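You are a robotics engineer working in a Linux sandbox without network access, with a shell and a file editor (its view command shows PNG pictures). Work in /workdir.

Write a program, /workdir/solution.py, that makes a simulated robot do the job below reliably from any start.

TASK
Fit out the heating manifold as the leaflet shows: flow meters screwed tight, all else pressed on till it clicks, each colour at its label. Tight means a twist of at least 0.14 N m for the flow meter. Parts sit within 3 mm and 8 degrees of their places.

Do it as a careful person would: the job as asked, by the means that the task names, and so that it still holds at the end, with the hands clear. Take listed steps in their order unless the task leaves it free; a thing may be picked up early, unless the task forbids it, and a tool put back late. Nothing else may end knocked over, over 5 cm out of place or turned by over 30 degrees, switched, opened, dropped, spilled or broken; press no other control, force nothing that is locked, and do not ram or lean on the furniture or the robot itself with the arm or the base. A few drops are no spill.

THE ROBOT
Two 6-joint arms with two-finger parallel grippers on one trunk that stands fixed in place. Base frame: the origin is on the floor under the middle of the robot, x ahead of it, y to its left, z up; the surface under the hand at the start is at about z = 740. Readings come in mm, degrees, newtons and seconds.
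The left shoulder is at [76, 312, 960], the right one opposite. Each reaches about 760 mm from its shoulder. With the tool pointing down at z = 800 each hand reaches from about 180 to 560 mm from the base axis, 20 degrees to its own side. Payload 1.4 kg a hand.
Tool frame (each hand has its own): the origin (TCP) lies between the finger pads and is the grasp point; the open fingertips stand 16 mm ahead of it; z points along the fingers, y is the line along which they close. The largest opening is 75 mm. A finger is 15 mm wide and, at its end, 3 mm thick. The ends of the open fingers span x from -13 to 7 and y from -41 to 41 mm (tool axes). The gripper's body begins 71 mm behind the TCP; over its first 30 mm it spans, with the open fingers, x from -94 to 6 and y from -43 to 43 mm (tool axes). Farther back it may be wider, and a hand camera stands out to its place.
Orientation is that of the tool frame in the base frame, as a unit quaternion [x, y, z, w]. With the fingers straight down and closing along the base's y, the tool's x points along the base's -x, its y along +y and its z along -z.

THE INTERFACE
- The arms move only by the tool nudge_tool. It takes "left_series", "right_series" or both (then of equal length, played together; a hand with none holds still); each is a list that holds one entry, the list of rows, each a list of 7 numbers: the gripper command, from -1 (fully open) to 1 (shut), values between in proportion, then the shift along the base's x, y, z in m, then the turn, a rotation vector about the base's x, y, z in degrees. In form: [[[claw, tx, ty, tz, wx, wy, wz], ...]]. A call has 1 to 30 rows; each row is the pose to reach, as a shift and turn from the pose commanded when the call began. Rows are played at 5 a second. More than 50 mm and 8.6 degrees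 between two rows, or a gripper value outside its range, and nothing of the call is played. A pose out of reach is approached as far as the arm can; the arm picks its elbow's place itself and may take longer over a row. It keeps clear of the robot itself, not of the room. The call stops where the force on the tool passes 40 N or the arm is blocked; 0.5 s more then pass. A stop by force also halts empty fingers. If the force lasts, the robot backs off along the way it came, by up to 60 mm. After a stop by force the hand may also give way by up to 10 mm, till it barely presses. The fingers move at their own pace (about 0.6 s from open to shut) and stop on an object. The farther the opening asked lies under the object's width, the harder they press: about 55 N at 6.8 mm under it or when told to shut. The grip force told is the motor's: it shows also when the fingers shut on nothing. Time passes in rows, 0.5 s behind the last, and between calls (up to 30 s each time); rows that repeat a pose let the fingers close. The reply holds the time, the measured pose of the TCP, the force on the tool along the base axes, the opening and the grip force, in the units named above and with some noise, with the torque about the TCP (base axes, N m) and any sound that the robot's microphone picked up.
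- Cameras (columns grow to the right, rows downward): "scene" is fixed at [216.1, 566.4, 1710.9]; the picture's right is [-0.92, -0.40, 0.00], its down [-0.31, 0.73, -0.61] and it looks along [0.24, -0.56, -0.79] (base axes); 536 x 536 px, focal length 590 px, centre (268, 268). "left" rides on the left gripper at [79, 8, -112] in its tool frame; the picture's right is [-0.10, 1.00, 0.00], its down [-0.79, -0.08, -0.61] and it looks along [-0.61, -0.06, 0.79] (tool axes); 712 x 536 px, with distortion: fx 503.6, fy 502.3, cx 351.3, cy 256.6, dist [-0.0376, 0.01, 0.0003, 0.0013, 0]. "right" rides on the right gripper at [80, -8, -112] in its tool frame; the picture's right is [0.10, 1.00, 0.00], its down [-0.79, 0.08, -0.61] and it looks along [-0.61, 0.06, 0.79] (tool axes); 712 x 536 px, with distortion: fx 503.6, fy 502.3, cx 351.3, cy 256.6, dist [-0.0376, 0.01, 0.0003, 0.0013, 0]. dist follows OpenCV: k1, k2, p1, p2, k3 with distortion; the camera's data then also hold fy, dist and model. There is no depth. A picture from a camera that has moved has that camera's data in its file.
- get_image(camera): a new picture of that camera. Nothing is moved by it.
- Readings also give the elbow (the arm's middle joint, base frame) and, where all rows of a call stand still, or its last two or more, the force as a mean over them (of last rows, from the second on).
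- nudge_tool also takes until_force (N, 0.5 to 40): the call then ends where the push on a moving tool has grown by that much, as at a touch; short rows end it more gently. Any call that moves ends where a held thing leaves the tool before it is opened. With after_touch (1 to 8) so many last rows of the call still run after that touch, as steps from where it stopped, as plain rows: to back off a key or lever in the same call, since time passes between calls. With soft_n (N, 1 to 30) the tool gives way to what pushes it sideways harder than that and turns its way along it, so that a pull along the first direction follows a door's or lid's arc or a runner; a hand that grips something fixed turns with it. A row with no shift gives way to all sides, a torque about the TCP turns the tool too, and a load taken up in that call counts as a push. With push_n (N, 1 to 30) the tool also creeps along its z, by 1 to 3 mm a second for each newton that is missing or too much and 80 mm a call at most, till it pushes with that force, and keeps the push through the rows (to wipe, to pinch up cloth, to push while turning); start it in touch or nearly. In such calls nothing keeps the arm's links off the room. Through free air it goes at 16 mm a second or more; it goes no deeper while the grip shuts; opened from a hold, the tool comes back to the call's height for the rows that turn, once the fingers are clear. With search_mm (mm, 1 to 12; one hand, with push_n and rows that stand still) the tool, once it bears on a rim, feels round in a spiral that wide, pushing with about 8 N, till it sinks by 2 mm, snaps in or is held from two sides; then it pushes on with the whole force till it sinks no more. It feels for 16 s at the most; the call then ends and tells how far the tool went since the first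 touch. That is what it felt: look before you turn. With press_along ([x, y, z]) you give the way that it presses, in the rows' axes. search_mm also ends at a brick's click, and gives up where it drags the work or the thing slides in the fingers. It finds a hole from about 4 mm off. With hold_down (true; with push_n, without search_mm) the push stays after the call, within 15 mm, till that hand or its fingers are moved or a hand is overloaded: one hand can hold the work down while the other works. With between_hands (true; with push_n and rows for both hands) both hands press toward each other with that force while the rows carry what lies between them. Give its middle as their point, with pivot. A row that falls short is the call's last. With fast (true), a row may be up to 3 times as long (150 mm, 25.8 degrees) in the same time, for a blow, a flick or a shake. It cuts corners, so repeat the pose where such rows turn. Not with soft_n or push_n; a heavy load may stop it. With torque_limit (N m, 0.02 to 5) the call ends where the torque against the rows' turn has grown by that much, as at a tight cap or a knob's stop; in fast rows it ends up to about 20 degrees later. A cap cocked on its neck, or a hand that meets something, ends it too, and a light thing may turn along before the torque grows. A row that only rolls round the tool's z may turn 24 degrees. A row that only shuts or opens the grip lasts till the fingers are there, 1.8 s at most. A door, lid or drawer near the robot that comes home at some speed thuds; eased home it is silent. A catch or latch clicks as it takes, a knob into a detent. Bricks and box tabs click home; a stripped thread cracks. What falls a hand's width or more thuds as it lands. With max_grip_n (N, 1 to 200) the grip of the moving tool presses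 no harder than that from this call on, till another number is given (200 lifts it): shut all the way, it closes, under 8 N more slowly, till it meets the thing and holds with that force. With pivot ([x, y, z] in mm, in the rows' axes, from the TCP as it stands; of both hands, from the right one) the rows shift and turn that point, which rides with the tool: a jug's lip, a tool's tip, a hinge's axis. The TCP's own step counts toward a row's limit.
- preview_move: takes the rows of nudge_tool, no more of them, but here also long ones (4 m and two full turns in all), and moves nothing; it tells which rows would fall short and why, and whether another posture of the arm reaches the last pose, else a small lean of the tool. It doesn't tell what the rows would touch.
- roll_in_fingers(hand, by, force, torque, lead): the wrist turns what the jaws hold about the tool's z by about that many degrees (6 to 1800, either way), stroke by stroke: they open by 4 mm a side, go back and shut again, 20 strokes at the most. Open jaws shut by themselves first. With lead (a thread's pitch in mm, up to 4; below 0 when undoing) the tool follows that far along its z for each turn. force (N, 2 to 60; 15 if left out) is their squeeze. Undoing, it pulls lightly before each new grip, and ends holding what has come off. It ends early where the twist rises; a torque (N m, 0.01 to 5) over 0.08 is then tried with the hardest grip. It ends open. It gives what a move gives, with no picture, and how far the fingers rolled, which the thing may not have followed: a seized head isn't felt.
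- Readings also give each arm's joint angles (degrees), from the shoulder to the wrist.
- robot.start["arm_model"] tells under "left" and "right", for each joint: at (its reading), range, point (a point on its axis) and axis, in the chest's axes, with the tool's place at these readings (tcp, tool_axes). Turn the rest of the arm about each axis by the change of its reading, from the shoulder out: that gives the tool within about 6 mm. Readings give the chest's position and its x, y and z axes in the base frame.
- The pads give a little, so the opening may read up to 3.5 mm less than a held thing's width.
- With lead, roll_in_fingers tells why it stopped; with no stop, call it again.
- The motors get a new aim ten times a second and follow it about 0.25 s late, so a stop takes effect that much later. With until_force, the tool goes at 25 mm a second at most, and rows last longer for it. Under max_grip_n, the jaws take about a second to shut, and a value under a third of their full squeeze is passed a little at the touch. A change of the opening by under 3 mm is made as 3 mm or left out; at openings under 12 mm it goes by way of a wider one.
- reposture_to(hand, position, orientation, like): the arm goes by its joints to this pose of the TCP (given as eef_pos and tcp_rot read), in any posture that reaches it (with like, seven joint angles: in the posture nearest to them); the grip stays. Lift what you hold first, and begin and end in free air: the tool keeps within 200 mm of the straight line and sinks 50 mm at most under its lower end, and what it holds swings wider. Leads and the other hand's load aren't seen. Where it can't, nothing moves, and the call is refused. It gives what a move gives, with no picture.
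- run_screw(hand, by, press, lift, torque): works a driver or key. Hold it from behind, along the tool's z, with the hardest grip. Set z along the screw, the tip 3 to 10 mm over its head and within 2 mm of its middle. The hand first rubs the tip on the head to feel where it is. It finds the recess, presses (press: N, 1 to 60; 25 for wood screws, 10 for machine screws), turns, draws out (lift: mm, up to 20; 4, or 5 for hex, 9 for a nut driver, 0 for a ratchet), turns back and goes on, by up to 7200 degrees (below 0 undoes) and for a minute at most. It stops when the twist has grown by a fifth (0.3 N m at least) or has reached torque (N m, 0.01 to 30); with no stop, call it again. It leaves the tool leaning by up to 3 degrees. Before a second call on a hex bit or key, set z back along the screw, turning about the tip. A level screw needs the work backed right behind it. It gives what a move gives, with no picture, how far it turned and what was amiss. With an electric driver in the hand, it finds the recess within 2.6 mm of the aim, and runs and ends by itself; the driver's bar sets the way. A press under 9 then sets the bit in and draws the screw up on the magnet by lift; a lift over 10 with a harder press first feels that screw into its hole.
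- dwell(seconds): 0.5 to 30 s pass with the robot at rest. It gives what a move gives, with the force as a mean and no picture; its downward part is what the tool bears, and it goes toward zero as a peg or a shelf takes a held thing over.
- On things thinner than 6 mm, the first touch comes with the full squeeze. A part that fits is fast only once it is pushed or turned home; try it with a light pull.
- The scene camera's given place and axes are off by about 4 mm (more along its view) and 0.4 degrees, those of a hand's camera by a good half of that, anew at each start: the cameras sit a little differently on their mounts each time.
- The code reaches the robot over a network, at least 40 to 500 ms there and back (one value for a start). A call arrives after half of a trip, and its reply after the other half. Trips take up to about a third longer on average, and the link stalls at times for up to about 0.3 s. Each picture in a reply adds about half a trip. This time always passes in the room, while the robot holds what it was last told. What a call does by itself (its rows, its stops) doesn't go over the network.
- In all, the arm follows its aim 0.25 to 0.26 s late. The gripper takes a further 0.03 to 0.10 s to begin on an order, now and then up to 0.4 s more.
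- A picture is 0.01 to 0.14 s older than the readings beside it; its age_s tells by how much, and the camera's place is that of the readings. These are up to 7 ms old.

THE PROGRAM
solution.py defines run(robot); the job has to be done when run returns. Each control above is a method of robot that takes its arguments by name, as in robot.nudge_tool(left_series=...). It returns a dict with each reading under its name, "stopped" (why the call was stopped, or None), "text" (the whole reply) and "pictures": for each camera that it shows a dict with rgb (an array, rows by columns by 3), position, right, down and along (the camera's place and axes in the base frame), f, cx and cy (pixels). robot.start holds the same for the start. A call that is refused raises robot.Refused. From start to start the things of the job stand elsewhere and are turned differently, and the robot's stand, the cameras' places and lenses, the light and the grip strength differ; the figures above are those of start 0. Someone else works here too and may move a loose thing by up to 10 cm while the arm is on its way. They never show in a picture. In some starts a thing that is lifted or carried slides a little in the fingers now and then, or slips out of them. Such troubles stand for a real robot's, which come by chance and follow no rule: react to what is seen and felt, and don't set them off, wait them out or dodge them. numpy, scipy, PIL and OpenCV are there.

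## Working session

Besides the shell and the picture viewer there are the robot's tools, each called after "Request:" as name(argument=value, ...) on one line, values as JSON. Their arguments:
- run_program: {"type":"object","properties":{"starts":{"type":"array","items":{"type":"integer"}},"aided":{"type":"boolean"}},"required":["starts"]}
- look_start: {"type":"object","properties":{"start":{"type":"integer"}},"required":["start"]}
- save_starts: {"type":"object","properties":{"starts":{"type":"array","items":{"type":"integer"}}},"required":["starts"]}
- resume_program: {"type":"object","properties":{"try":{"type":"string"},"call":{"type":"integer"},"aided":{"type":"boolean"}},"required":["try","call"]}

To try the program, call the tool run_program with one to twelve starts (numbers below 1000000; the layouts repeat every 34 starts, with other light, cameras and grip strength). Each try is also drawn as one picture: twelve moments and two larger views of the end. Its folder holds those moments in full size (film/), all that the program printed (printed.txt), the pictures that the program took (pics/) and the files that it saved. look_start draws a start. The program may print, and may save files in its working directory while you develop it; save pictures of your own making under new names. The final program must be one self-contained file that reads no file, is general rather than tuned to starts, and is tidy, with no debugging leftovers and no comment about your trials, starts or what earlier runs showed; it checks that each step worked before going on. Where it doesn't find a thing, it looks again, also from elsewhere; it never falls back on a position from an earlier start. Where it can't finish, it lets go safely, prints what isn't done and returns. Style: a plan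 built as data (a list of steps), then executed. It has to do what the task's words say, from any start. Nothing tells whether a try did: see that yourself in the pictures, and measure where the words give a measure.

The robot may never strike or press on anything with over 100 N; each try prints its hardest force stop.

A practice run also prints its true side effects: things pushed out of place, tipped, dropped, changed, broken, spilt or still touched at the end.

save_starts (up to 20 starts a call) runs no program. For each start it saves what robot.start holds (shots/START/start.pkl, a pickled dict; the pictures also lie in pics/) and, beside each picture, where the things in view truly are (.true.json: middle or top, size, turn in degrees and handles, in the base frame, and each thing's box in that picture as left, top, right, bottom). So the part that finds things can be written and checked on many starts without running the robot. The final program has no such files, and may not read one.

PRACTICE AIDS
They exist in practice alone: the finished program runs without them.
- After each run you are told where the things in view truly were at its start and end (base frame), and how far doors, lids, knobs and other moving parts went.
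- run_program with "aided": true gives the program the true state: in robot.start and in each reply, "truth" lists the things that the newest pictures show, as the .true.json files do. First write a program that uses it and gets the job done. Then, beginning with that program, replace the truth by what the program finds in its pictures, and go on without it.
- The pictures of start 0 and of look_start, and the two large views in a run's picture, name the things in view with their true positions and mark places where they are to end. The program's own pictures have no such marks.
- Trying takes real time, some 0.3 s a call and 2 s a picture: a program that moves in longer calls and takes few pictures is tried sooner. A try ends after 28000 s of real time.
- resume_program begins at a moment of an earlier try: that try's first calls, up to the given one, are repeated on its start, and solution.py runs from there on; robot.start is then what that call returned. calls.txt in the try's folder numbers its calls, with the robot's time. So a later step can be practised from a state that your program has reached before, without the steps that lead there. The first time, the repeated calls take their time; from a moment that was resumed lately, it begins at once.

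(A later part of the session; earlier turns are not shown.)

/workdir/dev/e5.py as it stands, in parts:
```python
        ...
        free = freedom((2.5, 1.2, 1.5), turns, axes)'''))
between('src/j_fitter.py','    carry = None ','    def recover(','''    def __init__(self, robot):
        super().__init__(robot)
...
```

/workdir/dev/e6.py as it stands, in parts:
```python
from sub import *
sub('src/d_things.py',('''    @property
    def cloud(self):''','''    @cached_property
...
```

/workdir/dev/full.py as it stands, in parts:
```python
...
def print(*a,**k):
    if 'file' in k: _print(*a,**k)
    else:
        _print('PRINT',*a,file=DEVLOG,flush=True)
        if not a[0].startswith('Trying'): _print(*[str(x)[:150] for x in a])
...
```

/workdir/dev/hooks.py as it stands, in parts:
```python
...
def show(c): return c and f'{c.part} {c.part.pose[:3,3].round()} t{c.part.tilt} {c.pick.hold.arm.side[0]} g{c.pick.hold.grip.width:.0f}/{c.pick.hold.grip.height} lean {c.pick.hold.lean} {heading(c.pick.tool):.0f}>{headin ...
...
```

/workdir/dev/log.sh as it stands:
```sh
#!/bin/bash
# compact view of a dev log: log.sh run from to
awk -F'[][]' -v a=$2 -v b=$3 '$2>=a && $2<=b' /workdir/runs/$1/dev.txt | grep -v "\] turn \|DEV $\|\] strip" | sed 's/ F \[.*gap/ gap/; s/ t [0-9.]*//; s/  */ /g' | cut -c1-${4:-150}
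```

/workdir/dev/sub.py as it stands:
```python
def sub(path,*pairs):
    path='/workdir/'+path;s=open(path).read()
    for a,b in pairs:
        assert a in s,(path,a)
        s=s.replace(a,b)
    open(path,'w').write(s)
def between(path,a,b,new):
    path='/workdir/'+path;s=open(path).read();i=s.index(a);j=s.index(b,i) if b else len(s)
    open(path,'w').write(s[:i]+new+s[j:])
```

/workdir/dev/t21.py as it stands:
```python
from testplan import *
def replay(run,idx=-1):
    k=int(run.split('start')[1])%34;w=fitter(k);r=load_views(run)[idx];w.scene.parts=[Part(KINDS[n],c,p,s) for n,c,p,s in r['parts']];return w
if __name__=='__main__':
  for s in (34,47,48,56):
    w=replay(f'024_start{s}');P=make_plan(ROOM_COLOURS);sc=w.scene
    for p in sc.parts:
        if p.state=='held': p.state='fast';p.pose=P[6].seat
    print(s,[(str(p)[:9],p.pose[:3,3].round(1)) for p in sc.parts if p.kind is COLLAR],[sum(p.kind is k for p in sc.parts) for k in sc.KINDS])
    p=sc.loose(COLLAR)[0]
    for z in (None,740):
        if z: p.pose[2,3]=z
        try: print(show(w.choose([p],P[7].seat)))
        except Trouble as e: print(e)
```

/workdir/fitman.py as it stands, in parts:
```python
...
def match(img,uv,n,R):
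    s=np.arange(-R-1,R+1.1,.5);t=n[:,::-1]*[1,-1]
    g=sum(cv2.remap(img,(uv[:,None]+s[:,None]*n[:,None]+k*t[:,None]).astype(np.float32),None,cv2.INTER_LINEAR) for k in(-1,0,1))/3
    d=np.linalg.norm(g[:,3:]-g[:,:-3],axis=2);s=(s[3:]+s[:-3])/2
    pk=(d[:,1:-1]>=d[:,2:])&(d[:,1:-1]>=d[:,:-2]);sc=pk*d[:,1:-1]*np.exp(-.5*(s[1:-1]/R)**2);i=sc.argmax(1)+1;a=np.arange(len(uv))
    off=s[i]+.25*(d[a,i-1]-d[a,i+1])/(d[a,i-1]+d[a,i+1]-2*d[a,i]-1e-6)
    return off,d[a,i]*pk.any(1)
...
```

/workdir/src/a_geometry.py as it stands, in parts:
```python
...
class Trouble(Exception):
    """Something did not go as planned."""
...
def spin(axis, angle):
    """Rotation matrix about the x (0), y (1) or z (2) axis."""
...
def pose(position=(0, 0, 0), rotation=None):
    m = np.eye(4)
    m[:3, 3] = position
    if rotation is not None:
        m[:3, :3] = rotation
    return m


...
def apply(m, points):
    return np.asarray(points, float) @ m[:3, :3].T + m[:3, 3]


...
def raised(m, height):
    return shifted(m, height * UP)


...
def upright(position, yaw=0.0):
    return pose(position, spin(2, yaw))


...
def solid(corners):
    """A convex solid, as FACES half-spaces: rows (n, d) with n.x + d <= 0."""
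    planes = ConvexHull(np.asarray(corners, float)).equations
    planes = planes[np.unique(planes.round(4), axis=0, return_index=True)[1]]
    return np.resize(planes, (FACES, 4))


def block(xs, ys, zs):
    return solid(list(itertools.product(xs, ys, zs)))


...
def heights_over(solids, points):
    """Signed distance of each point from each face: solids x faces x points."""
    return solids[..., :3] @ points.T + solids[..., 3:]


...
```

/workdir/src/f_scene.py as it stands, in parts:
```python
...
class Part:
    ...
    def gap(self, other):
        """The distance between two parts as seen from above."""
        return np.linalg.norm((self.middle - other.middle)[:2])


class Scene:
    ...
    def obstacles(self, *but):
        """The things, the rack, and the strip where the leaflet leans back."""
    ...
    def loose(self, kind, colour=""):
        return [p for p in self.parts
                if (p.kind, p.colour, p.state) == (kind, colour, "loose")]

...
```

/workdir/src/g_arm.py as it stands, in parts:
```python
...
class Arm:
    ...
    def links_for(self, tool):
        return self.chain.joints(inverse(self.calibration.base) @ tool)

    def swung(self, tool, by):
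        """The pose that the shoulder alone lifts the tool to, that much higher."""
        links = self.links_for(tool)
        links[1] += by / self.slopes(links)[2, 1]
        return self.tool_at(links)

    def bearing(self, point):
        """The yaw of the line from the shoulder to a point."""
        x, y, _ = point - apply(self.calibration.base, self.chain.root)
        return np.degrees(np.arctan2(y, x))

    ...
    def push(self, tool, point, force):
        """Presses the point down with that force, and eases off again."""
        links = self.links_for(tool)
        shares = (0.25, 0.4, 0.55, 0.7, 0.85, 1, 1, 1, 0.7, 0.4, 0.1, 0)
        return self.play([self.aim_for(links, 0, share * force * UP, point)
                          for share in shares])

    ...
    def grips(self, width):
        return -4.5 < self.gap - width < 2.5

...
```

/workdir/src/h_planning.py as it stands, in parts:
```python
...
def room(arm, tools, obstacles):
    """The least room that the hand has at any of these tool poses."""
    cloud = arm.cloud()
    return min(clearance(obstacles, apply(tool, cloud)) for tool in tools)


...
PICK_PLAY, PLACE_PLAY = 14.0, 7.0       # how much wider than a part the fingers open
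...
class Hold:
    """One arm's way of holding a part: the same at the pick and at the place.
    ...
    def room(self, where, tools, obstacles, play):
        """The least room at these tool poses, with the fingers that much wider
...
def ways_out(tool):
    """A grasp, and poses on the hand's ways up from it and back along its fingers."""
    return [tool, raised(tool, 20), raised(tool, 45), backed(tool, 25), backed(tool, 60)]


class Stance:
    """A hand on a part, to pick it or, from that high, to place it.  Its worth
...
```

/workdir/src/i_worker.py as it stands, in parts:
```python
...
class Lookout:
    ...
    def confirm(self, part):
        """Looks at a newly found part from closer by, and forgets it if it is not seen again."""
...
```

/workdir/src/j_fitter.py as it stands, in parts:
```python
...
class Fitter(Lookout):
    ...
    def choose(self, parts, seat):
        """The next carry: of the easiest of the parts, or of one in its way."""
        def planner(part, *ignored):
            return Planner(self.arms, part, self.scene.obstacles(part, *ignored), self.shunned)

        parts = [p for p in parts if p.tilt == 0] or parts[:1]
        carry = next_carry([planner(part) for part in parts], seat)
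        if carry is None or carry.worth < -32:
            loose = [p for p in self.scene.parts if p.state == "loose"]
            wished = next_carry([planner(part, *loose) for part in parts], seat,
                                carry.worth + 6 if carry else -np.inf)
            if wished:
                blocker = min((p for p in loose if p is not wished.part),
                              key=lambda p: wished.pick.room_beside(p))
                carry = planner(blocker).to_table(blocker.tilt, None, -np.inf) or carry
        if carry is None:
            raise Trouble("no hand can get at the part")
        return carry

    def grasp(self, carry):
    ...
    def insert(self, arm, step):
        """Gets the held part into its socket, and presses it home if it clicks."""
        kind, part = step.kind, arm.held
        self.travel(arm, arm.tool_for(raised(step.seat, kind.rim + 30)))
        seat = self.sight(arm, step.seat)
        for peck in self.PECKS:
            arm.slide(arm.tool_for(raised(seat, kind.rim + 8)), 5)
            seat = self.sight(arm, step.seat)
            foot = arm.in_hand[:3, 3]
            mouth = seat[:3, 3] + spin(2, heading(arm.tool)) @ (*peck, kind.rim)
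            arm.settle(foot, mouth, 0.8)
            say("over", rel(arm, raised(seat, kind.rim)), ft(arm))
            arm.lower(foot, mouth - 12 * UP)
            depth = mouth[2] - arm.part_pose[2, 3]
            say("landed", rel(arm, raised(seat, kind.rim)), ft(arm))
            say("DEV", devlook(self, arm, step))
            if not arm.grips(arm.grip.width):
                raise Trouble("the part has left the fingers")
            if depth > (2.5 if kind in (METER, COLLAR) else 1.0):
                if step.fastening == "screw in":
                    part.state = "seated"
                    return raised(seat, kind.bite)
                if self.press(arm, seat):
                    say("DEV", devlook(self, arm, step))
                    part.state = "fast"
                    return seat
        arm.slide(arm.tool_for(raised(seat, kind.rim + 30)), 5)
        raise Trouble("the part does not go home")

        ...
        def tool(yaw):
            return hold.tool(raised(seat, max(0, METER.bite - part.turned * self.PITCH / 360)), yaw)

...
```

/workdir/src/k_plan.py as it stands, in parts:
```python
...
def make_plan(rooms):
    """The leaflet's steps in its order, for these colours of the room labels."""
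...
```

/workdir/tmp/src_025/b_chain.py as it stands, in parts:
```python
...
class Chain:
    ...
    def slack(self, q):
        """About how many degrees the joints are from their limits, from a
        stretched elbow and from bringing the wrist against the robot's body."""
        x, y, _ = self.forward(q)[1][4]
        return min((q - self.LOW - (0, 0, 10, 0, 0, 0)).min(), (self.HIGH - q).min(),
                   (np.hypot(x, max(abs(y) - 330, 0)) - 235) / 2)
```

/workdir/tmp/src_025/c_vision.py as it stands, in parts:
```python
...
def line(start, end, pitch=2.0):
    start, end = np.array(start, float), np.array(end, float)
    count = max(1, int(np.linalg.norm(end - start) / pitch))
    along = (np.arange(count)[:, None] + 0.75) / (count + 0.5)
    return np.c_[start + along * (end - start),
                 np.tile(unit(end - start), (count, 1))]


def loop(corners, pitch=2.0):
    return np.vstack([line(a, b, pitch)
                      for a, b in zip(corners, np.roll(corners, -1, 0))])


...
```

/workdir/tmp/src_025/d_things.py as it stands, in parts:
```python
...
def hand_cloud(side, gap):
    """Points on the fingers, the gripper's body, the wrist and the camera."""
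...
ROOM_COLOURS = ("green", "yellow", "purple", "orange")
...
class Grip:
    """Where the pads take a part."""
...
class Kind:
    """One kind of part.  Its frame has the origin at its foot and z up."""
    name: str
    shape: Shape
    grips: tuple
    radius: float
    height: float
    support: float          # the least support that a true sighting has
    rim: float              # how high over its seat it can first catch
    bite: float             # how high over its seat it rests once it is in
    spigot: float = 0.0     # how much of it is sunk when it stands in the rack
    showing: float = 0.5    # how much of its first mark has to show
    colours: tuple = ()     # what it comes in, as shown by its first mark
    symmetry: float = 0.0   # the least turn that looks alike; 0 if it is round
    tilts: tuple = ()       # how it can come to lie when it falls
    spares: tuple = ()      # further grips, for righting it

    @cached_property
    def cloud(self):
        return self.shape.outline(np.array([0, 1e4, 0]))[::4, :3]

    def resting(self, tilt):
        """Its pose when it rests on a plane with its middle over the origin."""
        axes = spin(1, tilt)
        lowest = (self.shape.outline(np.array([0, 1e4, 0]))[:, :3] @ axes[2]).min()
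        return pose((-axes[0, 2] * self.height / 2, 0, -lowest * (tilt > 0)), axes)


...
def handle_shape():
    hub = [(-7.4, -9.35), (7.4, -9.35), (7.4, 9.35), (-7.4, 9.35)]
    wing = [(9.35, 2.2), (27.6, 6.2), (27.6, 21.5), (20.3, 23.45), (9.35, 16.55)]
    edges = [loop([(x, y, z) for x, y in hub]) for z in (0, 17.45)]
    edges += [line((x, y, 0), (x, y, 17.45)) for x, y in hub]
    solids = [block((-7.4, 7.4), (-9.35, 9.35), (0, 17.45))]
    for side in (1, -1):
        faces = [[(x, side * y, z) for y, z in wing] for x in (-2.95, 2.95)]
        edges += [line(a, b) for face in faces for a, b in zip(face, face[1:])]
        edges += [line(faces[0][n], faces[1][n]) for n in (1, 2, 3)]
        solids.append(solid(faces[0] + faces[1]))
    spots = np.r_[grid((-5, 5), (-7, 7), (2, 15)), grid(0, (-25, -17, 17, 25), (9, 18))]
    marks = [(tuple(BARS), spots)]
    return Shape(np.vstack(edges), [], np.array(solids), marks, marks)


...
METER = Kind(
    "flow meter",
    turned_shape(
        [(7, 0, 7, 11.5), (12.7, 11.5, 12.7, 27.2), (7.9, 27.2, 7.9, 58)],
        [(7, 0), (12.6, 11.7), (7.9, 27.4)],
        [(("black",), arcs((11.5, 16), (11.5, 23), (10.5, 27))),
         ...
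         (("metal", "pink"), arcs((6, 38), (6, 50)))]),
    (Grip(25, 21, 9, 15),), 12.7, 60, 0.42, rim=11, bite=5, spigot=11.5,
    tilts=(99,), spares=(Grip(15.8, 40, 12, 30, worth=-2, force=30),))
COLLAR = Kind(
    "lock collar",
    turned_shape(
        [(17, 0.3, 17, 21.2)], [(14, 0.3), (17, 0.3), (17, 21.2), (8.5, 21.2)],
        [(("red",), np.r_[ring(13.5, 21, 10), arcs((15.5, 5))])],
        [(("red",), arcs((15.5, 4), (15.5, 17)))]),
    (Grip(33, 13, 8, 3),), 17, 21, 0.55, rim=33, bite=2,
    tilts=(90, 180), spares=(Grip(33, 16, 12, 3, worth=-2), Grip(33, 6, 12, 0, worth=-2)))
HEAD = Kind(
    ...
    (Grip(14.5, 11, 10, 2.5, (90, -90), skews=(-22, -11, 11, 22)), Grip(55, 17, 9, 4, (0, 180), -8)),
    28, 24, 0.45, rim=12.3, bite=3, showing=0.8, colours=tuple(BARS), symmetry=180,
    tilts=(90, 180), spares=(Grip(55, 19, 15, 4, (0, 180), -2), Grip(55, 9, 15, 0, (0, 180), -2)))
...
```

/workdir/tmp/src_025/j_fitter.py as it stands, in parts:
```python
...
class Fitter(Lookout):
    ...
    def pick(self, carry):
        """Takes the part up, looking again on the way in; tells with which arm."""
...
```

```bash
cd /workdir/dev && ./log.sh 027_start124 868 907 130 | grep -v "slid\|pick"; echo; ./log.sh 027_start122 866 891 130| grep -v "slid\|pick"; echo; ./log.sh 027_start115 895 920 130| grep -v "slid\|pick"; ./log.sh 027_start115 380 388 130
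```

```text
[871] at [ 0.4 0.1 -1.4 0.6 -0.5 -0.4] gap 28.6 grip 0.0
[872] shut [ 0.7 -0.0 -1.5 0.6 -0.5 -0.4] gap 13.9 grip 60.0
[874] held 116 [ 0.0 0.1 0.3 -0.3 0.4 -0.2] 0.79 111 tilt 0.47 
[877] held 117 [-0.4 0.2 0.3 -0.5 0.1 0.0] 0.72 114 tilt 0.62 
[879] held 118 [ 0.4 -0.1 -0.7 0.2 -0.5 0.0] 0.67 112 tilt 0.46 
[880] over [ 0.6 0.4 3.7 -0.3 -0.1 0.3] gap 13.9 grip 60.3
[881] landed [-1.3 1.3 -1.8 0.1 0.6 0.3] gap 13.9 grip 60.2
[882] pushed 25 [-1.3 1.7 10.4 -0.2 0.2 0.4] gap 13.9 grip 59.9 None
[883] pushed 31 [-1.4 1.3 10.3 -0.2 0.2 0.4] gap 13.9 grip 60.5 None
[884] >> stopped in row 8 (left hand): the arm was blocked; the commanded pose is now the measured one
[885] pushed 37 [-1.0 1.7 10.3 -0.2 0.1 0.4] gap 13.9 grip 60.2 stopped in row 8 (left hand): the arm was blocked; the commanded p
[887] held 119 [ 0.2 -0.1 -0.3 -0.1 -1.4 0.0] 0.67 116 tilt 1.77 
[890] over [ 2.9 -1.5 10.5 -2.1 -0.3 0.1] gap 13.9 grip 60.0
[891] landed [-0.5 -0.4 -1.5 -1.4 1.2 0.0] gap 13.9 grip 59.7
[892] pushed 25 [-0.5 -0.3 10.5 -1.1 0.5 0.4] gap 13.9 grip 60.1 None
[893] pushed 31 [-0.6 -0.4 10.5 -1.2 0.5 0.6] gap 13.9 grip 59.6 None
[894] >> stopped in row 8 (left hand): the arm was blocked; the commanded pose is now the measured one
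[895] pushed 37 [-0.6 -0.4 10.5 -1.2 0.4 0.5] gap 13.9 grip 59.4 stopped in row 8 (left hand): the arm was blocked; the commanded 
[897] held 120 [ 0.5 0.1 0.1 -0.1 -0.2 0.1] 0.66 115 tilt 0.55 
[901] over [ 4.0 -3.4 13.6 -1.1 -0.6 -0.2] gap 13.9 grip 59.8
[902] landed [-1.0 -2.4 -9.5 -0.2 1.7 -0.2] gap 13.9 grip 59.9
[903] pushed 25 [ 0.3 -1.3 0.2 -0.9 0.3 0.0] gap 13.9 grip 59.9 None
[904] >> heard: snap
[904] pushed 31 [ 0.0 -2.0 -1.4 -0.9 0.4 0.0] gap 13.9 grip 60.5 None
[907] DONE press on the red wing handle at the flow bar
[907] CARRY press on the air vent at the return bar air vent [ -1.0 390.0 746.0] t0 l g32/33 lean 10 -0>-53 w -6.7 to [-225.0 70.0

[866] held 117 [-0.5 -0.7 -0.6 0.0 0.1 0.0] 0.67 115 tilt 0.49 
[869] over [ 1.1 -0.4 1.7 -0.1 -0.3 0.3] gap 14.0 grip 57.9
[870] landed [-0.1 0.0 -2.1 0.0 0.2 0.3] gap 14.0 grip 57.9
[871] pushed 25 [ 0.5 1.5 10.0 -0.1 -0.2 0.5] gap 14.0 grip 58.2 None
[872] pushed 31 [ 0.0 0.3 9.9 -0.1 -0.2 0.3] gap 14.0 grip 58.1 None
[873] >> stopped in row 8 (left hand): the arm was blocked; the commanded pose is now the measured one
[874] pushed 37 [-0.1 -0.1 10.2 -0.1 -0.2 0.3] gap 14.0 grip 58.1 stopped in row 8 (left hand): the arm was blocked; the commanded
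[876] held 118 [ 0.1 0.3 0.6 -0.1 -0.1 0.1] 0.63 115 tilt 0.11 
[881] over [ 3.7 -2.6 16.4 -0.2 -1.0 -0.5] gap 14.0 grip 58.4
[882] landed [-1.0 -0.5 -1.3 0.8 1.1 -0.5] gap 14.0 grip 58.0
[884] held 119 [ 0.2 0.1 0.1 0.0 -0.0 -0.0] 0.67 115 tilt 0.42 
[886] over [ 1.7 -2.1 7.7 -0.7 -0.6 0.2] gap 14.0 grip 58.0
[887] landed [ -0.7 -2.0 -11.4 -0.1 1.0 0.2] gap 14.0 grip 58.4
[888] >> heard: snap
[888] pushed 25 [-0.1 -1.5 -1.1 -0.5 0.4 0.3] gap 14.0 grip 58.0 None
[891] DONE press on the red wing handle at the flow bar
[891] CARRY press on the air vent at the return bar air vent [ 14.0 359.0 746.0] t0 l g32/33 lean 10 -0>-45 w -7.1 to [-185.0 70.0

[896] held 123 [ 0.7 -0.7 -0.2 -0.3 0.6 0.2] 0.72 104 tilt 0.9 
[899] held 124 [-0.5 -0.2 0.1 -0.2 0.0 0.1] 0.63 108 tilt 0.46 
[901] held 125 [ 0.2 0.4 0.1 0.1 -0.6 -0.0] 0.66 103 tilt 0.2 
[903] over [-0.3 -0.3 0.5 -1.0 0.5 0.2] gap 14.3 grip 53.4
[904] landed [-1.3 -1.2 -1.0 -0.8 0.6 -0.0] gap 14.3 grip 52.9
[906] held 126 [-0.5 -0.0 0.5 -0.3 0.3 0.0] 0.62 108 tilt 0.32 
[909] over [ 5.0 -1.3 18.9 -0.5 -1.1 0.1] gap 14.3 grip 53.1
[910] landed [-0.9 -0.5 -0.1 0.6 1.3 -0.1] gap 14.3 grip 53.0
[912] held 127 [-0.9 -0.6 -0.6 -0.1 -0.0 0.0] 0.63 115 tilt 0.17 
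[915] over [ 2.5 -1.8 8.0 -1.6 -0.5 0.3] gap 14.3 grip 53.0
[916] landed [-0.4 -0.2 -9.9 -0.8 1.2 0.3] gap 14.3 grip 53.7
[917] >> heard: snap
[917] pushed 25 [ 0.1 0.4 -1.2 -0.8 0.4 0.2] gap 14.3 grip 53.1 None
[920] DONE press on the red wing handle at the flow bar
[920] CARRY press on the air vent at the return bar air vent [ 79.0 425.0 747.0] t0 l g32/33 lean 30 7>-45 w -7.6 to [-185.0 70.0]
[385] >> stopped in row 6 (right hand): the held thing left the tool; the commanded pose is now the measured one
[386] TROUBLE screw in the flow meter at circuit 3 the right arm was stopped
[386] TURN right 18 21 [np.float64(102.77777488135952)]
```

```bash
cd /workdir/dev && cat > t27.py <<'E'
import sys,re,glob,numpy as np,collections
np.set_printoptions(precision=1,suppress=True,linewidth=200,floatmode='fixed')
S=collections.defaultdict(lambda:collections.defaultdict(list))
vec=lambda t:np.array(re.search(r'\[([^\]]*)\]',t)[1].split(),float)
for d in sorted(sum((glob.glob(f'/workdir/runs/{a}*') for a in sys.argv[1:]),[])):
    land=[];push=[];key=None
    for l in open(d+'/dev.txt'):
        m=re.match(r'\[(\d+)\] (.*)',l)
        if not m: continue
        t=m[2]
        if t.startswith('CARRY'):
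            g=re.search(r' ([lr]) g(\d+)/\S+ lean (\S+) \S+>(\S+)',t)
            if not g: continue
            key=re.search('meter at|collar|head|thermo|handle|vent',t.replace('thermometer','thermo'))[0]+' '+g[2];h=np.radians(float(g[4]));R=np.array([[np.cos(h),np.sin(h),0],[-np.sin(h),np.cos(h),0],[0,0,1]]);land=[];push=[]
        elif t.startswith('landed'): land.append(R@vec(t)[:3])
        elif t.startswith('pushed'): push.append(R@vec(t)[:3])
        elif t.startswith('DONE') and land:
            S[key]['in'].append(land[-1]);S[key]['miss']+=land[:-1];S[key]['home']+=push[-1:]
for k,D in sorted(S.items()):
    A=np.array(D['in']);print(k,len(A),'in mean',A.mean(0),'z range',A[:,2].min(),A[:,2].max(),'| home',np.mean(D['home'],0) if D['home'] else '',np.std(D['home'],0) if D['home'] else '','| miss',len(D['miss']),*D['miss'][:12])
E
python t27.py 024 025 027
```

```text
collar 33 43 in mean [ -1.0   0.2 -10.6] z range -14.2 -6.9 | home [0.1 0.0 0.3] [0.5 0.8 0.4] | miss 0
handle 14 7 in mean [  1.1  -0.3 -10.8] z range -12.4 -8.4 | home [ 0.9  0.3 -1.1] [1.1 0.5 0.7] | miss 10 [ -3.3 -10.2  -8.4] [-0.0 -0.5 -2.0] [-0.5 -0.4 -1.5] [ 1.0 -0.2  0.7] [ 1.2 -1.3 -1.0] [ 0.5 -0.9 -0.1] [-0.0 -0.1 -2.1] [ 0.5 -1.0 -1.3] [-1.3 -1.3 -1.8] [ 0.4 -0.5 -1.5]
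handle 55 6 in mean [ 1.0  0.2 -9.2] z range -11.2 -3.8 | home [ 1.5  0.7 -0.3] [0.4 0.7 0.4] | miss 6 [-1.1 -0.8 -0.5] [-0.1  0.3 -0.4] [-0.4 -0.7 -0.3] [-0.1  0.9 -0.1] [-0.3  0.6 -0.5] [-0.3 -1.5 -0.2]
head 42 28 in mean [-0.0  0.1 -3.4] z range -4.9 -2.8 | home [-0.1  0.4 -0.4] [0.9 1.0 1.5] | miss 0
meter at 25 48 in mean [-1.9 -0.1 -4.0] z range -5.5 -2.5 | home   | miss 8 [0.6 0.2 1.2] [ 0.0 -0.7  1.0] [ 2.1 -0.8  2.0] [-0.8  0.1  0.3] [3.5 0.1 2.4] [2.0 0.7 2.2] [0.6 0.7 0.5] [ 1.1 -0.4  0.9]
thermo 40 14 in mean [ 0.5 -0.3 -2.1] z range -2.7 -1.5 | home [0.5 0.1 0.1] [0.4 1.1 0.6] | miss 0
vent 32 12 in mean [ 0.4  0.1 -7.9] z range -9.9 -1.0 | home [-0.8 -0.3 -1.1] [2.4 0.8 2.5] | miss 11 [0.4 0.5 2.1] [0.8 0.2 0.9] [2.5 0.3 3.7] [-2.0  1.0 -0.8] [ 1.9 -0.5 -0.9] [-3.9  1.0 -0.1] [0.7 1.4 6.3] [ 0.1 -1.6  3.6] [2.6 0.6 3.6] [-1.0 -1.4  0.2] [ 0.7 -0.1 -0.8]
```

```bash
cd /workdir/dev && awk -F'[][]' '$2>=366 && $2<=420' ../runs/027_start115/dev.txt | cut -c1-170 | head -24; grep -h "left the tool" ../runs/02[2457]*/dev.txt | cut -c1-90; sed -n '/CARRY.*circuit 4 flow/,/DONE/p' ../runs/027_start115/dev.txt | grep -v "\] turn" | cut -c1-150 | head -20
```

```text
[366] turn 912.0 0.02 [ 2.1  0.6  0.3 -0.1 -0.3  0.7] F [2.4 0.6 2.9] T [ 3 -2  2] gap 24.4 grip 14.3 t 896.4
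[367] turn 948.0 0.03 [ 2.3 -0.6  0.5 -0.3 -0.4  1.0] F [-1.9 -0.9  1.8] T [-8  4  3] gap 24.4 grip 14.5 t 898.5
[368] turn 960.0 0.05 [ 2.2 -0.8  0.5 -0.4 -0.4  1.0] F [-2.7 -1.8  2.0] T [-9  6  5] gap 24.4 grip 14.3 t 900.0
[374] turn 996.0 0.04 [ 1.5  1.8  0.8  0.3 -0.5  1.0] F [3.0 0.4 2.7] T [  0 -12   4] gap 24.9 grip 13.0 t 913.5
[375] turn 1032.0 0.06 [ 3.0  1.0  0.9 -0.0 -0.9  0.8] F [2.2 1.5 0.3] T [-12  -2   6] gap 24.9 grip 13.4 t 915.7
[376] turn 1068.0 0.18 [ 3.4 -0.7  1.1 -0.4 -0.7  1.8] F [-2.2 -0.7  2.1] T [-7  5 18] gap 24.9 grip 13.7 t 918.0
[377] turn 1080.0 0.24 [ 2.2 -1.1  0.7 -0.1 -0.2  1.7] F [-2.5 -1.6  2.7] T [ 5  0 24] gap 25.1 grip 13.2 t 919.4
[383] turn 1116.0 0.23 [ 3.0  4.8 -0.2  0.7 -1.1  2.6] F [3.3 1.1 0.5] T [-5  8 23] gap 24.6 grip 15.5 t 932.8
[384] turn 1152.0 0.19 [10.2  5.7 -0.0  1.1 -2.5  1.0] F [4.5 1.2 1.1] T [ 1  3 19] gap 22.2 grip 15.2 t 935.5
[385]    >> stopped in row 6 (right hand): the held thing left the tool; the commanded pose is now the measured one
[386] TROUBLE screw in the flow meter at circuit 3 the right arm was stopped
[386] TURN right 18 21 [np.float64(102.77777488135952)]
[394] turn 1188.0 0.23 [ 0.7  1.4 -0.8 -0.2 -0.5  2.0] F [2.7 0.8 2.3] T [ 4  5 23] gap 24.6 grip 14.1 t 957.2
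[395] turn 1224.0 0.34 [-0.2 -1.4 -1.0 -0.4 -0.1  2.5] F [2.3 0.7 0.2] T [ 1 11 34] gap 25.1 grip 16.0 t 959.4
[399] DEV 
[399] DONE screw in the flow meter at circuit 3
[399] CARRY screw in the flow meter at circuit 4 flow meter [151.0 379.0 747.0] t0 l g25/21 lean 46 -0>-45 w -11.5 to [-185.0   70.0] t0
[404] pick 44 flow meter [-1.8  1.4 -0.2  0.0  0.0  0.0] 0.88 
[406] pick 45 flow meter [ 0.4  0.5 -0.7  0.0  0.0  0.0] 0.92 
[410] at [-1.6 -0.1  0.4 -0.2 -0.2 -0.1] F [-0.5 -0.6 -1.7] T [ 2 -2  2] gap 39.4 grip 0.1 t 992.9
[411] shut [-1.3 -0.1  0.2 -0.2 -0.2 -0.1] F [-0.1  0.1 -0.6] T [ 2 -2 -6] gap 24.4 grip 53.0 t 994.4
[413] held 46 [ 2.4 -0.2 -0.4  0.1 -1.6 -0.0] 0.67 78 tilt 1.83 
[417] held 47 [-1.3  0.1  0.7 -0.2 -1.8 -0.0] 0.61 78 tilt 1.44 
[419] down [ 7.0 -3.4  0.4 -0.5 -0.7  0.3] F [-1.0  1.0  5.5] T [-4 -1 -4] gap 24.4 grip 53.1 t 1011.3
[98]    >> heard: thud / stopped in row 9 (left hand): the held thing left the tool; the c
[98] TROUBLE the left arm was stopped: stopped in row 9 (left hand): the held thing left t
[385]    >> stopped in row 6 (right hand): the held thing left the tool; the commanded pos
[399] CARRY screw in the flow meter at circuit 4 flow meter [151.0 379.0 747.0] t0 l g25/21 lean 46 -0>-45 w -11.5 to [-185.0   70.0] t0
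[404] pick 44 flow meter [-1.8  1.4 -0.2  0.0  0.0  0.0] 0.88 
[406] pick 45 flow meter [ 0.4  0.5 -0.7  0.0  0.0  0.0] 0.92 
[410] at [-1.6 -0.1  0.4 -0.2 -0.2 -0.1] F [-0.5 -0.6 -1.7] T [ 2 -2  2] gap 39.4 grip 0.1 t 992.9
[411] shut [-1.3 -0.1  0.2 -0.2 -0.2 -0.1] F [-0.1  0.1 -0.6] T [ 2 -2 -6] gap 24.4 grip 53.0 t 994.4
[413] held 46 [ 2.4 -0.2 -0.4  0.1 -1.6 -0.0] 0.67 78 tilt 1.83 
[417] held 47 [-1.3  0.1  0.7 -0.2 -1.8 -0.0] 0.61 78 tilt 1.44 
[419] down [ 7.0 -3.4  0.4 -0.5 -0.7  0.3] F [-1.0  1.0  5.5] T [-4 -1 -4] gap 24.4 grip 53.1 t 1011.3
[422] DEV 
[422] CARRY screw in the flow meter at circuit 4 flow meter [-178.0   67.0  740.0] t0 r g25/21 lean 10 45>15 w -7.1 to [-50.0 -82.5] t0
[427] pick 48 flow meter [-0.1  2.5  0.4  0.0  0.0  0.0] 0.79 
[429] pick 49 flow meter [-0.8  0.0  0.7  0.0  0.0  0.0] 1.01 
[432] at [-0.1 -0.2 -1.2  0.3 -0.0 -0.0] F [-1.3 -0.9  1.2] T [-3 -5  1] gap 40.0 grip 0.1 t 1041.7
[433] shut [ 0.0 -0.3 -1.1  0.3 -0.1 -0.0] F [-1.4 -1.9  0.6] T [ 6 -2  4] gap 25.1 grip 53.2 t 1043.1
[435] held 50 [ 0.6  0.7 -0.3  0.3 -0.0  0.0] 0.69 58 tilt 0.65 
[438] held 51 [-1.2  0.3  0.2  0.1 -0.1  0.0] 0.71 58 tilt 0.37 
[440] held 52 [ 0.0 -0.1 -0.0  0.0 -0.6  0.0] 0.74 59 tilt 0.82 
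[443] over [ 1.0 -0.3  2.5  0.0 -0.6 -0.1] F [-0.6 -0.4  0.1] T [-5  0  3] gap 25.1 grip 52.8 t 1067.4
[444] landed [-0.8  0.1 -4.2  0.0  0.2 -0.1] F [-0.2 -0.4  4.4] T [6 3 2] gap 25.1 grip 52.9 t 1069.6
[444] DEV 
```

```bash
cd /workdir/dev && cat > t28.py <<'E'
import sys,re,glob,numpy as np
for d in sorted(sum((glob.glob(f'/workdir/runs/{a}*') for a in sys.argv[1:]),[])):
    T=[];out=[]
    for l in open(d+'/dev.txt'):
        m=re.match(r'\[(\d+)\] turn (\S+) (\S+)',l)
        if m: T.append((float(m[2]),float(m[3])))
        elif 'DONE' in l and T:
            b=[t for a,t in T if a<1000];out.append(f'{T[-1][0]:.0f}:'+','.join(f'{t*100:.0f}' for a,t in T if t>.1 or a>1030)+f'/{np.median(b)*100:.0f}');T=[]
    print(d[-8:],*out)
E
python t28.py 024 025 027
```

```text
_start34 1128:7,21,26,32/5 1116:2,22,27,40/6 1098:9,33/4 1152:5,25,20,39/4
_start47 1152:7,25,21,30/4 1116:4,26,33/5 1068:4,29/5 1134:19,26,35/4
_start48 1128:2,14,23,32/7 1080:6,20,29/5 1116:4,19,19,41/5 1116:4,23,28/7
_start56 1152:8,15,22,37/5 1116:2,13,28/6 1116:4,18,25,33/5 1134:17,19,35/5
_start54 1080:2,28/5 1152:7,6,15,23,32/4 1098:12,31/5 1080:5,30/5
_start81 1080:5,28/5 1116:8,20,23,34/6 1152:3,19,21,25,37/5 1080:6,31/6
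_start82 1164:4,26,24,22,31/5 1116:3,26,32/5 1116:5,16,25,36/4 1152:1,20,22,32/4
_start90 1080:7,28/5 1080:2,30/4 1236:7,20,19,25,19,25,25,28/6 1098:20,28/4
start115 1152:11,5,14,20,42/5 1116:2,27,38/4 1224:6,18,24,23,19,23,34/4 1134:13,26,31/5
start116 1080:3,30/5 1116:4,25,32/5 1116:7,21,22,35/6 1080:12,6,30/6
start122 1080:5,31/5 1152:3,7,17,24,32/5 1212:19,25,24,18,22,34/5 1080:4,30/4
start124 1152:5,21,21,29/5 1170:4,25,26,11,44/4 1116:8,23,17,42/7 1098:15,28/5
```

```bash
cd /workdir/dev && cat > t29.py <<'E'
from t21 import *
w=replay('027_start116');sc=w.scene;p=sc.loose(COLLAR)[0];p.pose=upright((149,-100,739.3));ob=sc.obstacles(p);arm=w.right
print([(str(q),q.pose[:2,3].round()) for q in sc.parts if q.state=='loose' and q.gap(p)<260], arm.bearing(p.pose[:3,3]))
names=['man%d'%i for i in range(len(sc.manifold.solids))]+[str(q)[:6] for q in sc.parts if q is not p for _ in q.solids]+['rack','leaf']
print('   ',*[f'{t:9d}' for t in range(0,100,10)])
for lean in range(22,70,4):
    row=[]
    for turn in range(0,100,10):
        h=Hold(arm,COLLAR,COLLAR.grips[0],lean);s=Stance(h,p.pose,turn,ob)
        if s.promise==-np.inf: row.append('-');continue
        cl=hand_cloud('right',47);P=apply(s.tool,cl);H=heights_over(ob,P).max(1);i,j=np.unravel_index(H.argmin(),H.shape)
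        part='fin' if cl[j,2]>-65 else 'cam' if cl[j,0]>20 else 'bod'
        row.append(f'{H.min():.0f}{part[0]}{names[i][-2:]}/{max(s.plain_room,s.steep_room):.0f}')
    print(lean,*[f'{r:>9}' for r in row])
E
python t29.py
```

```text
[('green valve head', array([  45.00, -292.00])), ('purple valve head', array([ 232.00, -246.00])), ('lock collar', array([ 149.00, -100.00]))] 11.131364417907102
            0        10        20        30        40        50        60        70        80        90
22         -         -         -         -         -         -         -         -         -         -
26         -         -         -         -         -         -         -         -         -         -
30         -         -         -         -         -         -         -         -         -         -
34         -         -         -         -         -         -         -         -         -         -
38  -7c15/-7  -7c15/-7  -9c15/-9  -9c15/-9    1c15/1         -         -         -         -         -
42  -8c15/-8  -8c15/-8 -12c15/-12 -11c15/-11  -1b15/-1    2b15/2         -         -         -         -
46  -9b15/-9  -9b15/-9 -14c15/-14 -13c15/-13  -5b15/-5  -1b15/-1         -         -         -         -
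50  -8b15/-8 -10b15/-10 -15b15/-15 -12b15/-12  -8b15/-8  -4b15/-4    4b15/4         -         -         -
54  -10b15/0  -11b15/0  -16b15/0  -11b15/0   -5b15/0   -5b15/0    2b15/0         -         -         -
58  -11b15/0  -12b15/0  -15b15/0  -11b15/0   -8b15/0   -4b15/0    2b15/0         -         -         -
62  -13b15/0  -13b15/0  -12b15/0  -12b15/0   -6b15/0   -5b15/0    2b15/0         -         -         -
66  -11b15/0  -13b15/0  -13b15/0  -12b15/0  -10b15/0   -5b15/0    1b15/0         -         -         -
```

```bash
cd /workdir/dev && cat > t30.py <<'E'
from t21 import *
w=replay('027_start116');sc=w.scene;sc.parts=[p for p in sc.parts if p.state=='fast'];arm=w.right
def best(kind,xy,grips,rolls,step=7.5):
    where=upright((*xy,740));p=Part(kind,'',where);sc.parts.append(p);ob=sc.obstacles(p);sc.parts.pop();b=-9
    for g,lean,turn,roll in itertools.product(grips,range(10,63,4),np.arange(-30,100,step),rolls):
        h=Hold(arm,kind,g,lean);t=h.tool(where,turn)
        if roll:
            t=raised(t@pose(h.point)@pose((0,0,0),t[:3,:3].T@spin(2,turn)@spin(0,roll)@spin(2,-turn)@t[:3,:3])@pose(-h.point),abs(roll)*.25)
        L=arm.links_for(t)
        if L is None or arm.chain.slack(L)<3: continue
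        r=h.room(where,[t],ob,PICK_PLAY)
        if r>b:
            r=max(h.room(where,ways_out(t),ob,PICK_PLAY),h.room(where,[arm.swung(t,by) for by in (0,20,45,80)],ob,PICK_PLAY));b=max(b,r)
        if b>=9: return 9
    return b
G=COLLAR.grips;S=(Grip(33,17,12,3),)
for name,gr,ro in (('now',G,(0,)),('tip',S,(0,)),('roll',S,(0,-10,10,-18,18))):
    print(name,' '.join(f'{y:4d}' for y in range(-180,41,20)))
    for x in (100,120,140,160,180): print(x,' '.join(f'{max(0,best(COLLAR,(x,y),gr,ro)):4.0f}' for y in range(-180,41,20)),flush=True)
E
timeout 570 python t30.py
```

```text
now -180 -160 -140 -120 -100  -80  -60  -40  -20    0   20   40
100    0    0    0    0    0    0    0    0    0    0    0    0
120    4    4    4    1    1    1    0    0    0    0    0    0
140    9    7    1    1    1    0    0    0    0    0    0    0
160    9    9    9    9    9    9    7    0    0    0    0    0
180    9    9    9    9    9    1    1    1    1    1    0    0
tip -180 -160 -140 -120 -100  -80  -60  -40  -20    0   20   40
100    0    0    0    0    0    0    0    0    0    0    0    0
120    9    8    6    0    0    0    0    0    0    0    0    0
140    9    9    4    4    6    1    3    2    0    0    0    0
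160    9    9    9    7    9    9    9    1    0    0    0    0
180    9    9    9    9    9    9    6    1    1    1    0    0
roll -180 -160 -140 -120 -100  -80  -60  -40  -20    0   20   40
100    8    1    0    0    0    0    0    0    0    0    0    0
120    9    9    9    6    4    1    1    1    1    0    0    0
140    9    9    9    8    8    7    3    6    6    0    3    3
160    9    9    9    9    9    9    9    9    9    9    8    6
180    9    9    9    9    9    9    9    9    9    5    5    5
```

```bash
cd /workdir/dev && python - <<'E'
from sub import *
sub('src/d_things.py',
('''    hub = [(-7.4, -9.35), (7.4, -9.35), (7.4, 9.35), (-7.4, 9.35)]
    wing = [(9.35, 2.2), (27.6, 6.2), (27.6, 21.5), (20.3, 23.45), (9.35, 16.55)]
    edges = [loop([(x, y, z) for x, y in hub]) for z in (0, 17.45)]
    edges += [line((x, y, 0), (x, y, 17.45)) for x, y in hub]
    solids = [block((-7.4, 7.4), (-9.35, 9.35), (0, 17.45))]
''','''    hub = [(-7.32, -9.25), (7.32, -9.25), (7.32, 9.25), (-7.32, 9.25)]
    wing = [(9.25, 2.2), (27.3, 6.15), (27.3, 21.3), (20.1, 23.2), (9.25, 16.4)]
    faces = [[(x, y, z) for x, y in hub] for z in (0, 17.3)]
    edges = [loop(face) for face in faces] + [line(a, b) for a, b in zip(*faces)]
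    solids = [solid(faces[0] + faces[1])]
'''),('for x in (-2.95, 2.95)','for x in (-2.92, 2.92)'),
('[(7, 0, 7, 11.5), (12.7, 11.5, 12.7, 27.2), (7.9, 27.2, 7.9, 58)]','[(7.05, 0, 7.05, 11.5), (12.77, 11.5, 12.77, 27.3), (7.95, 27.3, 7.95, 58.3)]'),
('[(7, 0), (12.6, 11.7), (7.9, 27.4)]','[(7.05, 0), (12.67, 11.7), (7.95, 27.5)]'),
('''    spigot: float = 0.0 ''','''    sink: float = 1.0       # how far it has to get past its rim to count as in
    spigot: float = 0.0 '''),
('rim=11, bite=5, spigot=11.5,','rim=11, bite=5, sink=2.3, spigot=11.5,'),
('(Grip(33, 13, 8, 3),), 17, 21, 0.55, rim=33, bite=2,','(Grip(33, 13, 8, 3), Grip(33, 17, 12, 3, worth=-4)), 17, 21, 0.55, rim=33, bite=2, sink=4,'),
('spares=(Grip(33, 16, 12, 3, worth=-2), Grip(33, 6, 12, 0, worth=-2))','spares=(Grip(33, 6, 12, 0, worth=-2),)'),
('rim=12.3, bite=3,','rim=12.3, bite=3, sink=3.3,'))
sub('src/j_fitter.py',('if depth > (2.5 if kind in (METER, COLLAR) else 1.0):','if depth > kind.sink:'),
('''        if carry is None:
            raise Trouble("no hand can get at the part")
        return carry''','''        if carry is None:
            self.confirm(parts[0])
            raise Trouble("no hand can get at the part")
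        return carry'''))
E
cat > t31.py <<'E'
from t21 import *
w=replay('027_start116');sc=w.scene;p=sc.loose(COLLAR)[0];P=make_plan(ROOM_COLOURS)
for xy in ((149,-100),(147,-98),(146,-103),(151,-97),(156,-97),(153,-94),(138,-152),(135,-150)):
    p.pose=upright((*xy,739))
    try: c=w.choose([p],P[7].seat);print(show(c),round(max(c.pick.plain_room,c.pick.steep_room),1))
    except Exception as e: print(xy,e)
E
python t31.py; ./log.sh 027_start122 745 800 150 | grep -v "over\|landed"; ./log.sh 027_start124 694 712 150
```

```text
lock collar [ 149.00 -100.00  739.00] t0 r g33/13 lean 50 60>45 steep w -31.4 to [-185.00   70.00] t0 3.5
lock collar [147.00 -98.00 739.00] t0 r g33/13 lean 50 60>45 steep w -33.3 to [-185.00   70.00] t0 1.5
(146, -103) 'Fake' object has no attribute 'Refused'
lock collar [151.00 -97.00 739.00] t0 r g33/13 lean 42 45>15 steep w -30.0 to [-50.00 -82.50] t0 2.1
lock collar [156.00 -97.00 739.00] t0 r g33/13 lean 50 53>45 steep w -21.6 to [-185.00   70.00] t0 4.9
lock collar [153.00 -94.00 739.00] t0 r g33/13 lean 42 45>15 steep w -28.0 to [-50.00 -82.50] t0 4.1
lock collar [ 138.00 -152.00  739.00] t0 r g33/17 lean 34 -0>15 steep w -19.8 to [-50.00 -82.50] t0 4.1
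lock collar [ 135.00 -150.00  739.00] t0 r g33/17 lean 30 7>15 steep w -19.6 to [-50.00 -82.50] t0 6.1
[747] pick 93 red thermometer [0.7 1.7 1.5 0.0 0.0 0.0] 1.18 
[749] pick 94 red thermometer [ 0.4 -0.7 0.1 0.0 0.0 0.0] 1.33 
[752] at [ 1.1 0.4 -0.6 0.0 -0.0 -0.3] gap 53.8 grip 0.0
[753] shut [ 1.0 0.4 -0.5 0.0 -0.0 -0.3] gap 38.2 grip 58.5
[755] held 95 [-0.4 -0.4 0.2 -0.1 0.2 -0.0] 0.88 97 tilt 0.31 
[758] held 96 [-0.3 0.6 -0.2 0.0 0.0 -0.0] 0.88 97 tilt 0.49 
[760] held 97 [ 0.1 -0.8 -0.3 0.0 0.0 -0.0] 0.86 96 tilt 0.24 
[765] >> heard: snap
[765] pushed 25 [ 0.3 -0.8 0.0 0.5 -0.2 0.2] gap 38.2 grip 57.5 None
[768] DONE press on the red thermometer at the flow bar
[768] CARRY press on the blue wing handle at the return bar blue wing handle [ 171.0 -411.0 738.0] t0 r g14/11 lean 50 -43>45 w -37.9 to [-185.0 70.0]
[773] pick 98 blue wing handle None None 
[773] TROUBLE press on the blue wing handle at the return bar the part is not where it was
[773] CARRY press on the blue wing handle at the return bar blue wing handle [ 111.0 -337.0 739.0] t0 r g55/17 lean 38 20>135 w -22.4 to [-225.0 120.0
[776] pick 99 blue wing handle [ 0.2 2.3 -0.5 0.0 0.0 -1.1] 0.87 
[778] pick 100 blue wing handle [-0.2 -0.8 0.3 0.0 0.0 -0.5] 0.99 
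[781] at [-1.3 -0.5 -1.3 -0.7 0.1 -0.2] gap 69.4 grip 0.0
[782] shut [-1.4 -0.8 -1.2 -0.9 0.0 -0.1] gap 54.6 grip 57.8
[784] held 101 [-2.0 0.5 0.9 0.1 3.1 0.0] 0.63 134 tilt 2.99 
[788] held 102 [ 2.3 -1.1 -0.0 0.1 -2.2 -0.1] 0.71 132 tilt 2.18 
[790] down [ 1.0 -0.2 2.7 0.2 0.1 -0.2] gap 54.6 grip 57.7
[793] CARRY press on the blue wing handle at the return bar blue wing handle [-224.0 120.0 740.0] t0 l g55/17 lean 34 -45>-0 w -22.4 to [ 50.0 202.5] 
[799] pick 103 blue wing handle [ 2.0 -2.5 0.3 0.0 0.0 0.5] 0.91 
[696] DONE press on the purple valve head at circuit 3
[696] CARRY press on the orange valve head at circuit 4 orange valve head [ -35.0 -306.0 742.0] t0 r g42/42 lean 30 -8>45 w -8.8 to [ 50.0 -82.5] t0
[699] pick 83 orange valve head None None 
[699] TROUBLE press on the orange valve head at circuit 4 the part is not where it was
[699] CARRY press on the orange valve head at circuit 4 orange valve head [ 21.0 -344.0 741.0] t0 r g42/42 lean 30 -15>45 w -8.7 to [ 50.0 -82.5] t0
[702] pick 84 orange valve head [ 6.4 -4.5 -0.0 0.0 0.0 0.0] 0.95 
[704] pick 85 orange valve head [ 0.2 0.1 -0.6 0.0 0.0 0.0] 1.12 
[707] at [-4.1 0.2 -2.0 0.2 0.7 -0.3] gap 55.8 grip 0.0
[708] shut [-4.2 0.7 -2.0 0.3 0.7 -0.3] gap 41.1 grip 59.8
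[710] held 86 [ 0.7 1.0 0.2 -0.0 0.4 0.0] 0.77 206 tilt 1.75 
```

```bash
cd /workdir/dev && cat > t32.py <<'E'
from t21 import *
w=replay('027_start116');sc=w.scene;p=sc.loose(COLLAR)[0];p.pose=upright((146,-103,739.3));arm=w.right
for ob in (sc.obstacles(p),sc.obstacles(*[q for q in sc.parts if q.state=='loose'])):
  for g in COLLAR.grips:
    R=[]
    for lean in range(22,66,2):
      for turn in np.arange(0,100,2.5):
        s=Stance(Hold(arm,COLLAR,g,lean),p.pose,turn,ob)
        if s.promise==-np.inf: continue
        cl=hand_cloud('right',47);P=apply(s.tool,cl);H=heights_over(ob,P).max(1);i,j=np.unravel_index(H.argmin(),H.shape)
        R.append((round(max(s.plain_room,s.steep_room),1),lean,turn,round(H.min(),1),int(i),cl[j].round().astype(int).tolist(),round(arm.links_for(s.tool)[2])))
    print(g.height,sum(r[0]>=1 for r in R));[print('  ',*r) for r in sorted(R)[::-1][:5]]
E
python t32.py
```

```text
13 1
   1.8 52 62.5 1.8 15 [6, 43, -92] 31
   0.8 46 57.5 0.8 15 [6, 43, -92] 28
   0.5 50 60.0 0.5 15 [6, 43, -92] 34
   0.5 44 55.0 0.5 15 [6, 43, -92] 28
   0.1 38 42.5 0.1 15 [6, 43, -92] 28
17 4
   2.5 36 0.0 2.5 15 [39, -4, -119] 41
   2.3 36 2.5 2.3 15 [49, -5, -119] 41
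   2.0 54 65.0 2.0 15 [6, 43, -92] 28
   1.7 36 5.0 1.7 15 [49, -5, -119] 42
   0.9 36 7.5 0.9 15 [49, -5, -119] 42
13 1
   1.8 52 62.5 1.8 15 [6, 43, -92] 31
   0.8 46 57.5 0.8 15 [6, 43, -92] 28
   0.5 50 60.0 0.5 15 [6, 43, -92] 34
   0.5 44 55.0 0.5 15 [6, 43, -92] 28
   0.1 38 42.5 0.1 15 [6, 43, -92] 28
17 4
   2.5 36 0.0 2.5 15 [39, -4, -119] 41
   2.3 36 2.5 2.3 15 [49, -5, -119] 41
   2.0 54 65.0 2.0 15 [6, 43, -92] 28
   1.7 36 5.0 1.7 15 [49, -5, -119] 42
   0.9 36 7.5 0.9 15 [49, -5, -119] 42
```

```bash
cd /workdir/dev && cat > t33.py <<'E'
from t21 import *
w=replay('027_start116');sc=w.scene;p=sc.loose(COLLAR)[0];arm=w.right
for xy in ((146,-103),(136,-150)):
 where=p.pose=upright((*xy,739.3));ob=sc.obstacles(p)
 for g in COLLAR.grips:
  for roll in (0,-6,6,-12,12):
    R=[]
    for lean in range(10,66,4):
      for turn in np.arange(-45,100,7.5):
        h=Hold(arm,COLLAR,g,lean);t=h.tool(where,turn)
        t=raised(t@pose(h.point)@pose((0,0,0),t[:3,:3].T@spin(2,turn)@spin(0,roll)@spin(2,-turn)@t[:3,:3])@pose(-h.point),abs(roll)*.2)
        L=arm.links_for(t)
        if L is None or arm.chain.slack(L)<3: continue
        r=h.room(where,[t],ob,PICK_PLAY)
        if r>1: R.append((round(max(h.room(where,ways_out(t),ob,PICK_PLAY),h.room(where,[arm.swung(t,by) for by in (0,20,45,80)],ob,PICK_PLAY)),1),lean,float(turn),round(L[2])))
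    print(xy,g.height,roll,sum(r[0]>=1 for r in R),[tuple(map(float,r)) for r in sorted(R)[::-1][:3]])
E
python t33.py
```

```text
(146, -103) 13 0 0 []
(146, -103) 13 -6 0 []
(146, -103) 13 6 0 []
(146, -103) 13 -12 0 []
(146, -103) 13 12 0 []
(146, -103) 17 0 0 []
(146, -103) 17 -6 1 [(1.8, 34.0, 7.5, 31.0)]
(146, -103) 17 6 0 []
(146, -103) 17 -12 5 [(2.3, 34.0, 7.5, 27.0), (2.1, 46.0, 75.0, 31.0), (1.7, 50.0, 75.0, 36.0)]
(146, -103) 17 12 4 [(4.6, 30.0, -15.0, 28.0), (2.3, 42.0, 30.0, 42.0), (1.8, 34.0, -7.5, 44.0)]
(136, -150) 13 0 3 [(3.6, 30.0, 15.0, 31.0), (1.9, 30.0, 0.0, 31.0), (1.8, 30.0, 7.5, 32.0)]
(136, -150) 13 -6 0 []
(136, -150) 13 6 0 []
(136, -150) 13 -12 0 []
(136, -150) 13 12 0 []
(136, -150) 17 0 8 [(6.4, 30.0, 15.0, 33.0), (6.4, 30.0, 7.5, 34.0), (4.8, 30.0, 0.0, 33.0)]
(136, -150) 17 -6 5 [(5.2, 34.0, -15.0, 33.0), (4.5, 30.0, 7.5, 34.0), (2.6, 30.0, 22.5, 38.0)]
(136, -150) 17 6 11 [(8.4, 30.0, 7.5, 33.0), (8.4, 30.0, 0.0, 37.0), (5.1, 34.0, 7.5, 49.0)]
(136, -150) 17 -12 2 [(4.8, 34.0, -7.5, 34.0), (3.4, 30.0, 7.5, 33.0)]
(136, -150) 17 12 15 [(11.3, 30.0, 7.5, 32.0), (7.7, 34.0, 22.5, 31.0), (7.6, 30.0, 0.0, 39.0)]
```

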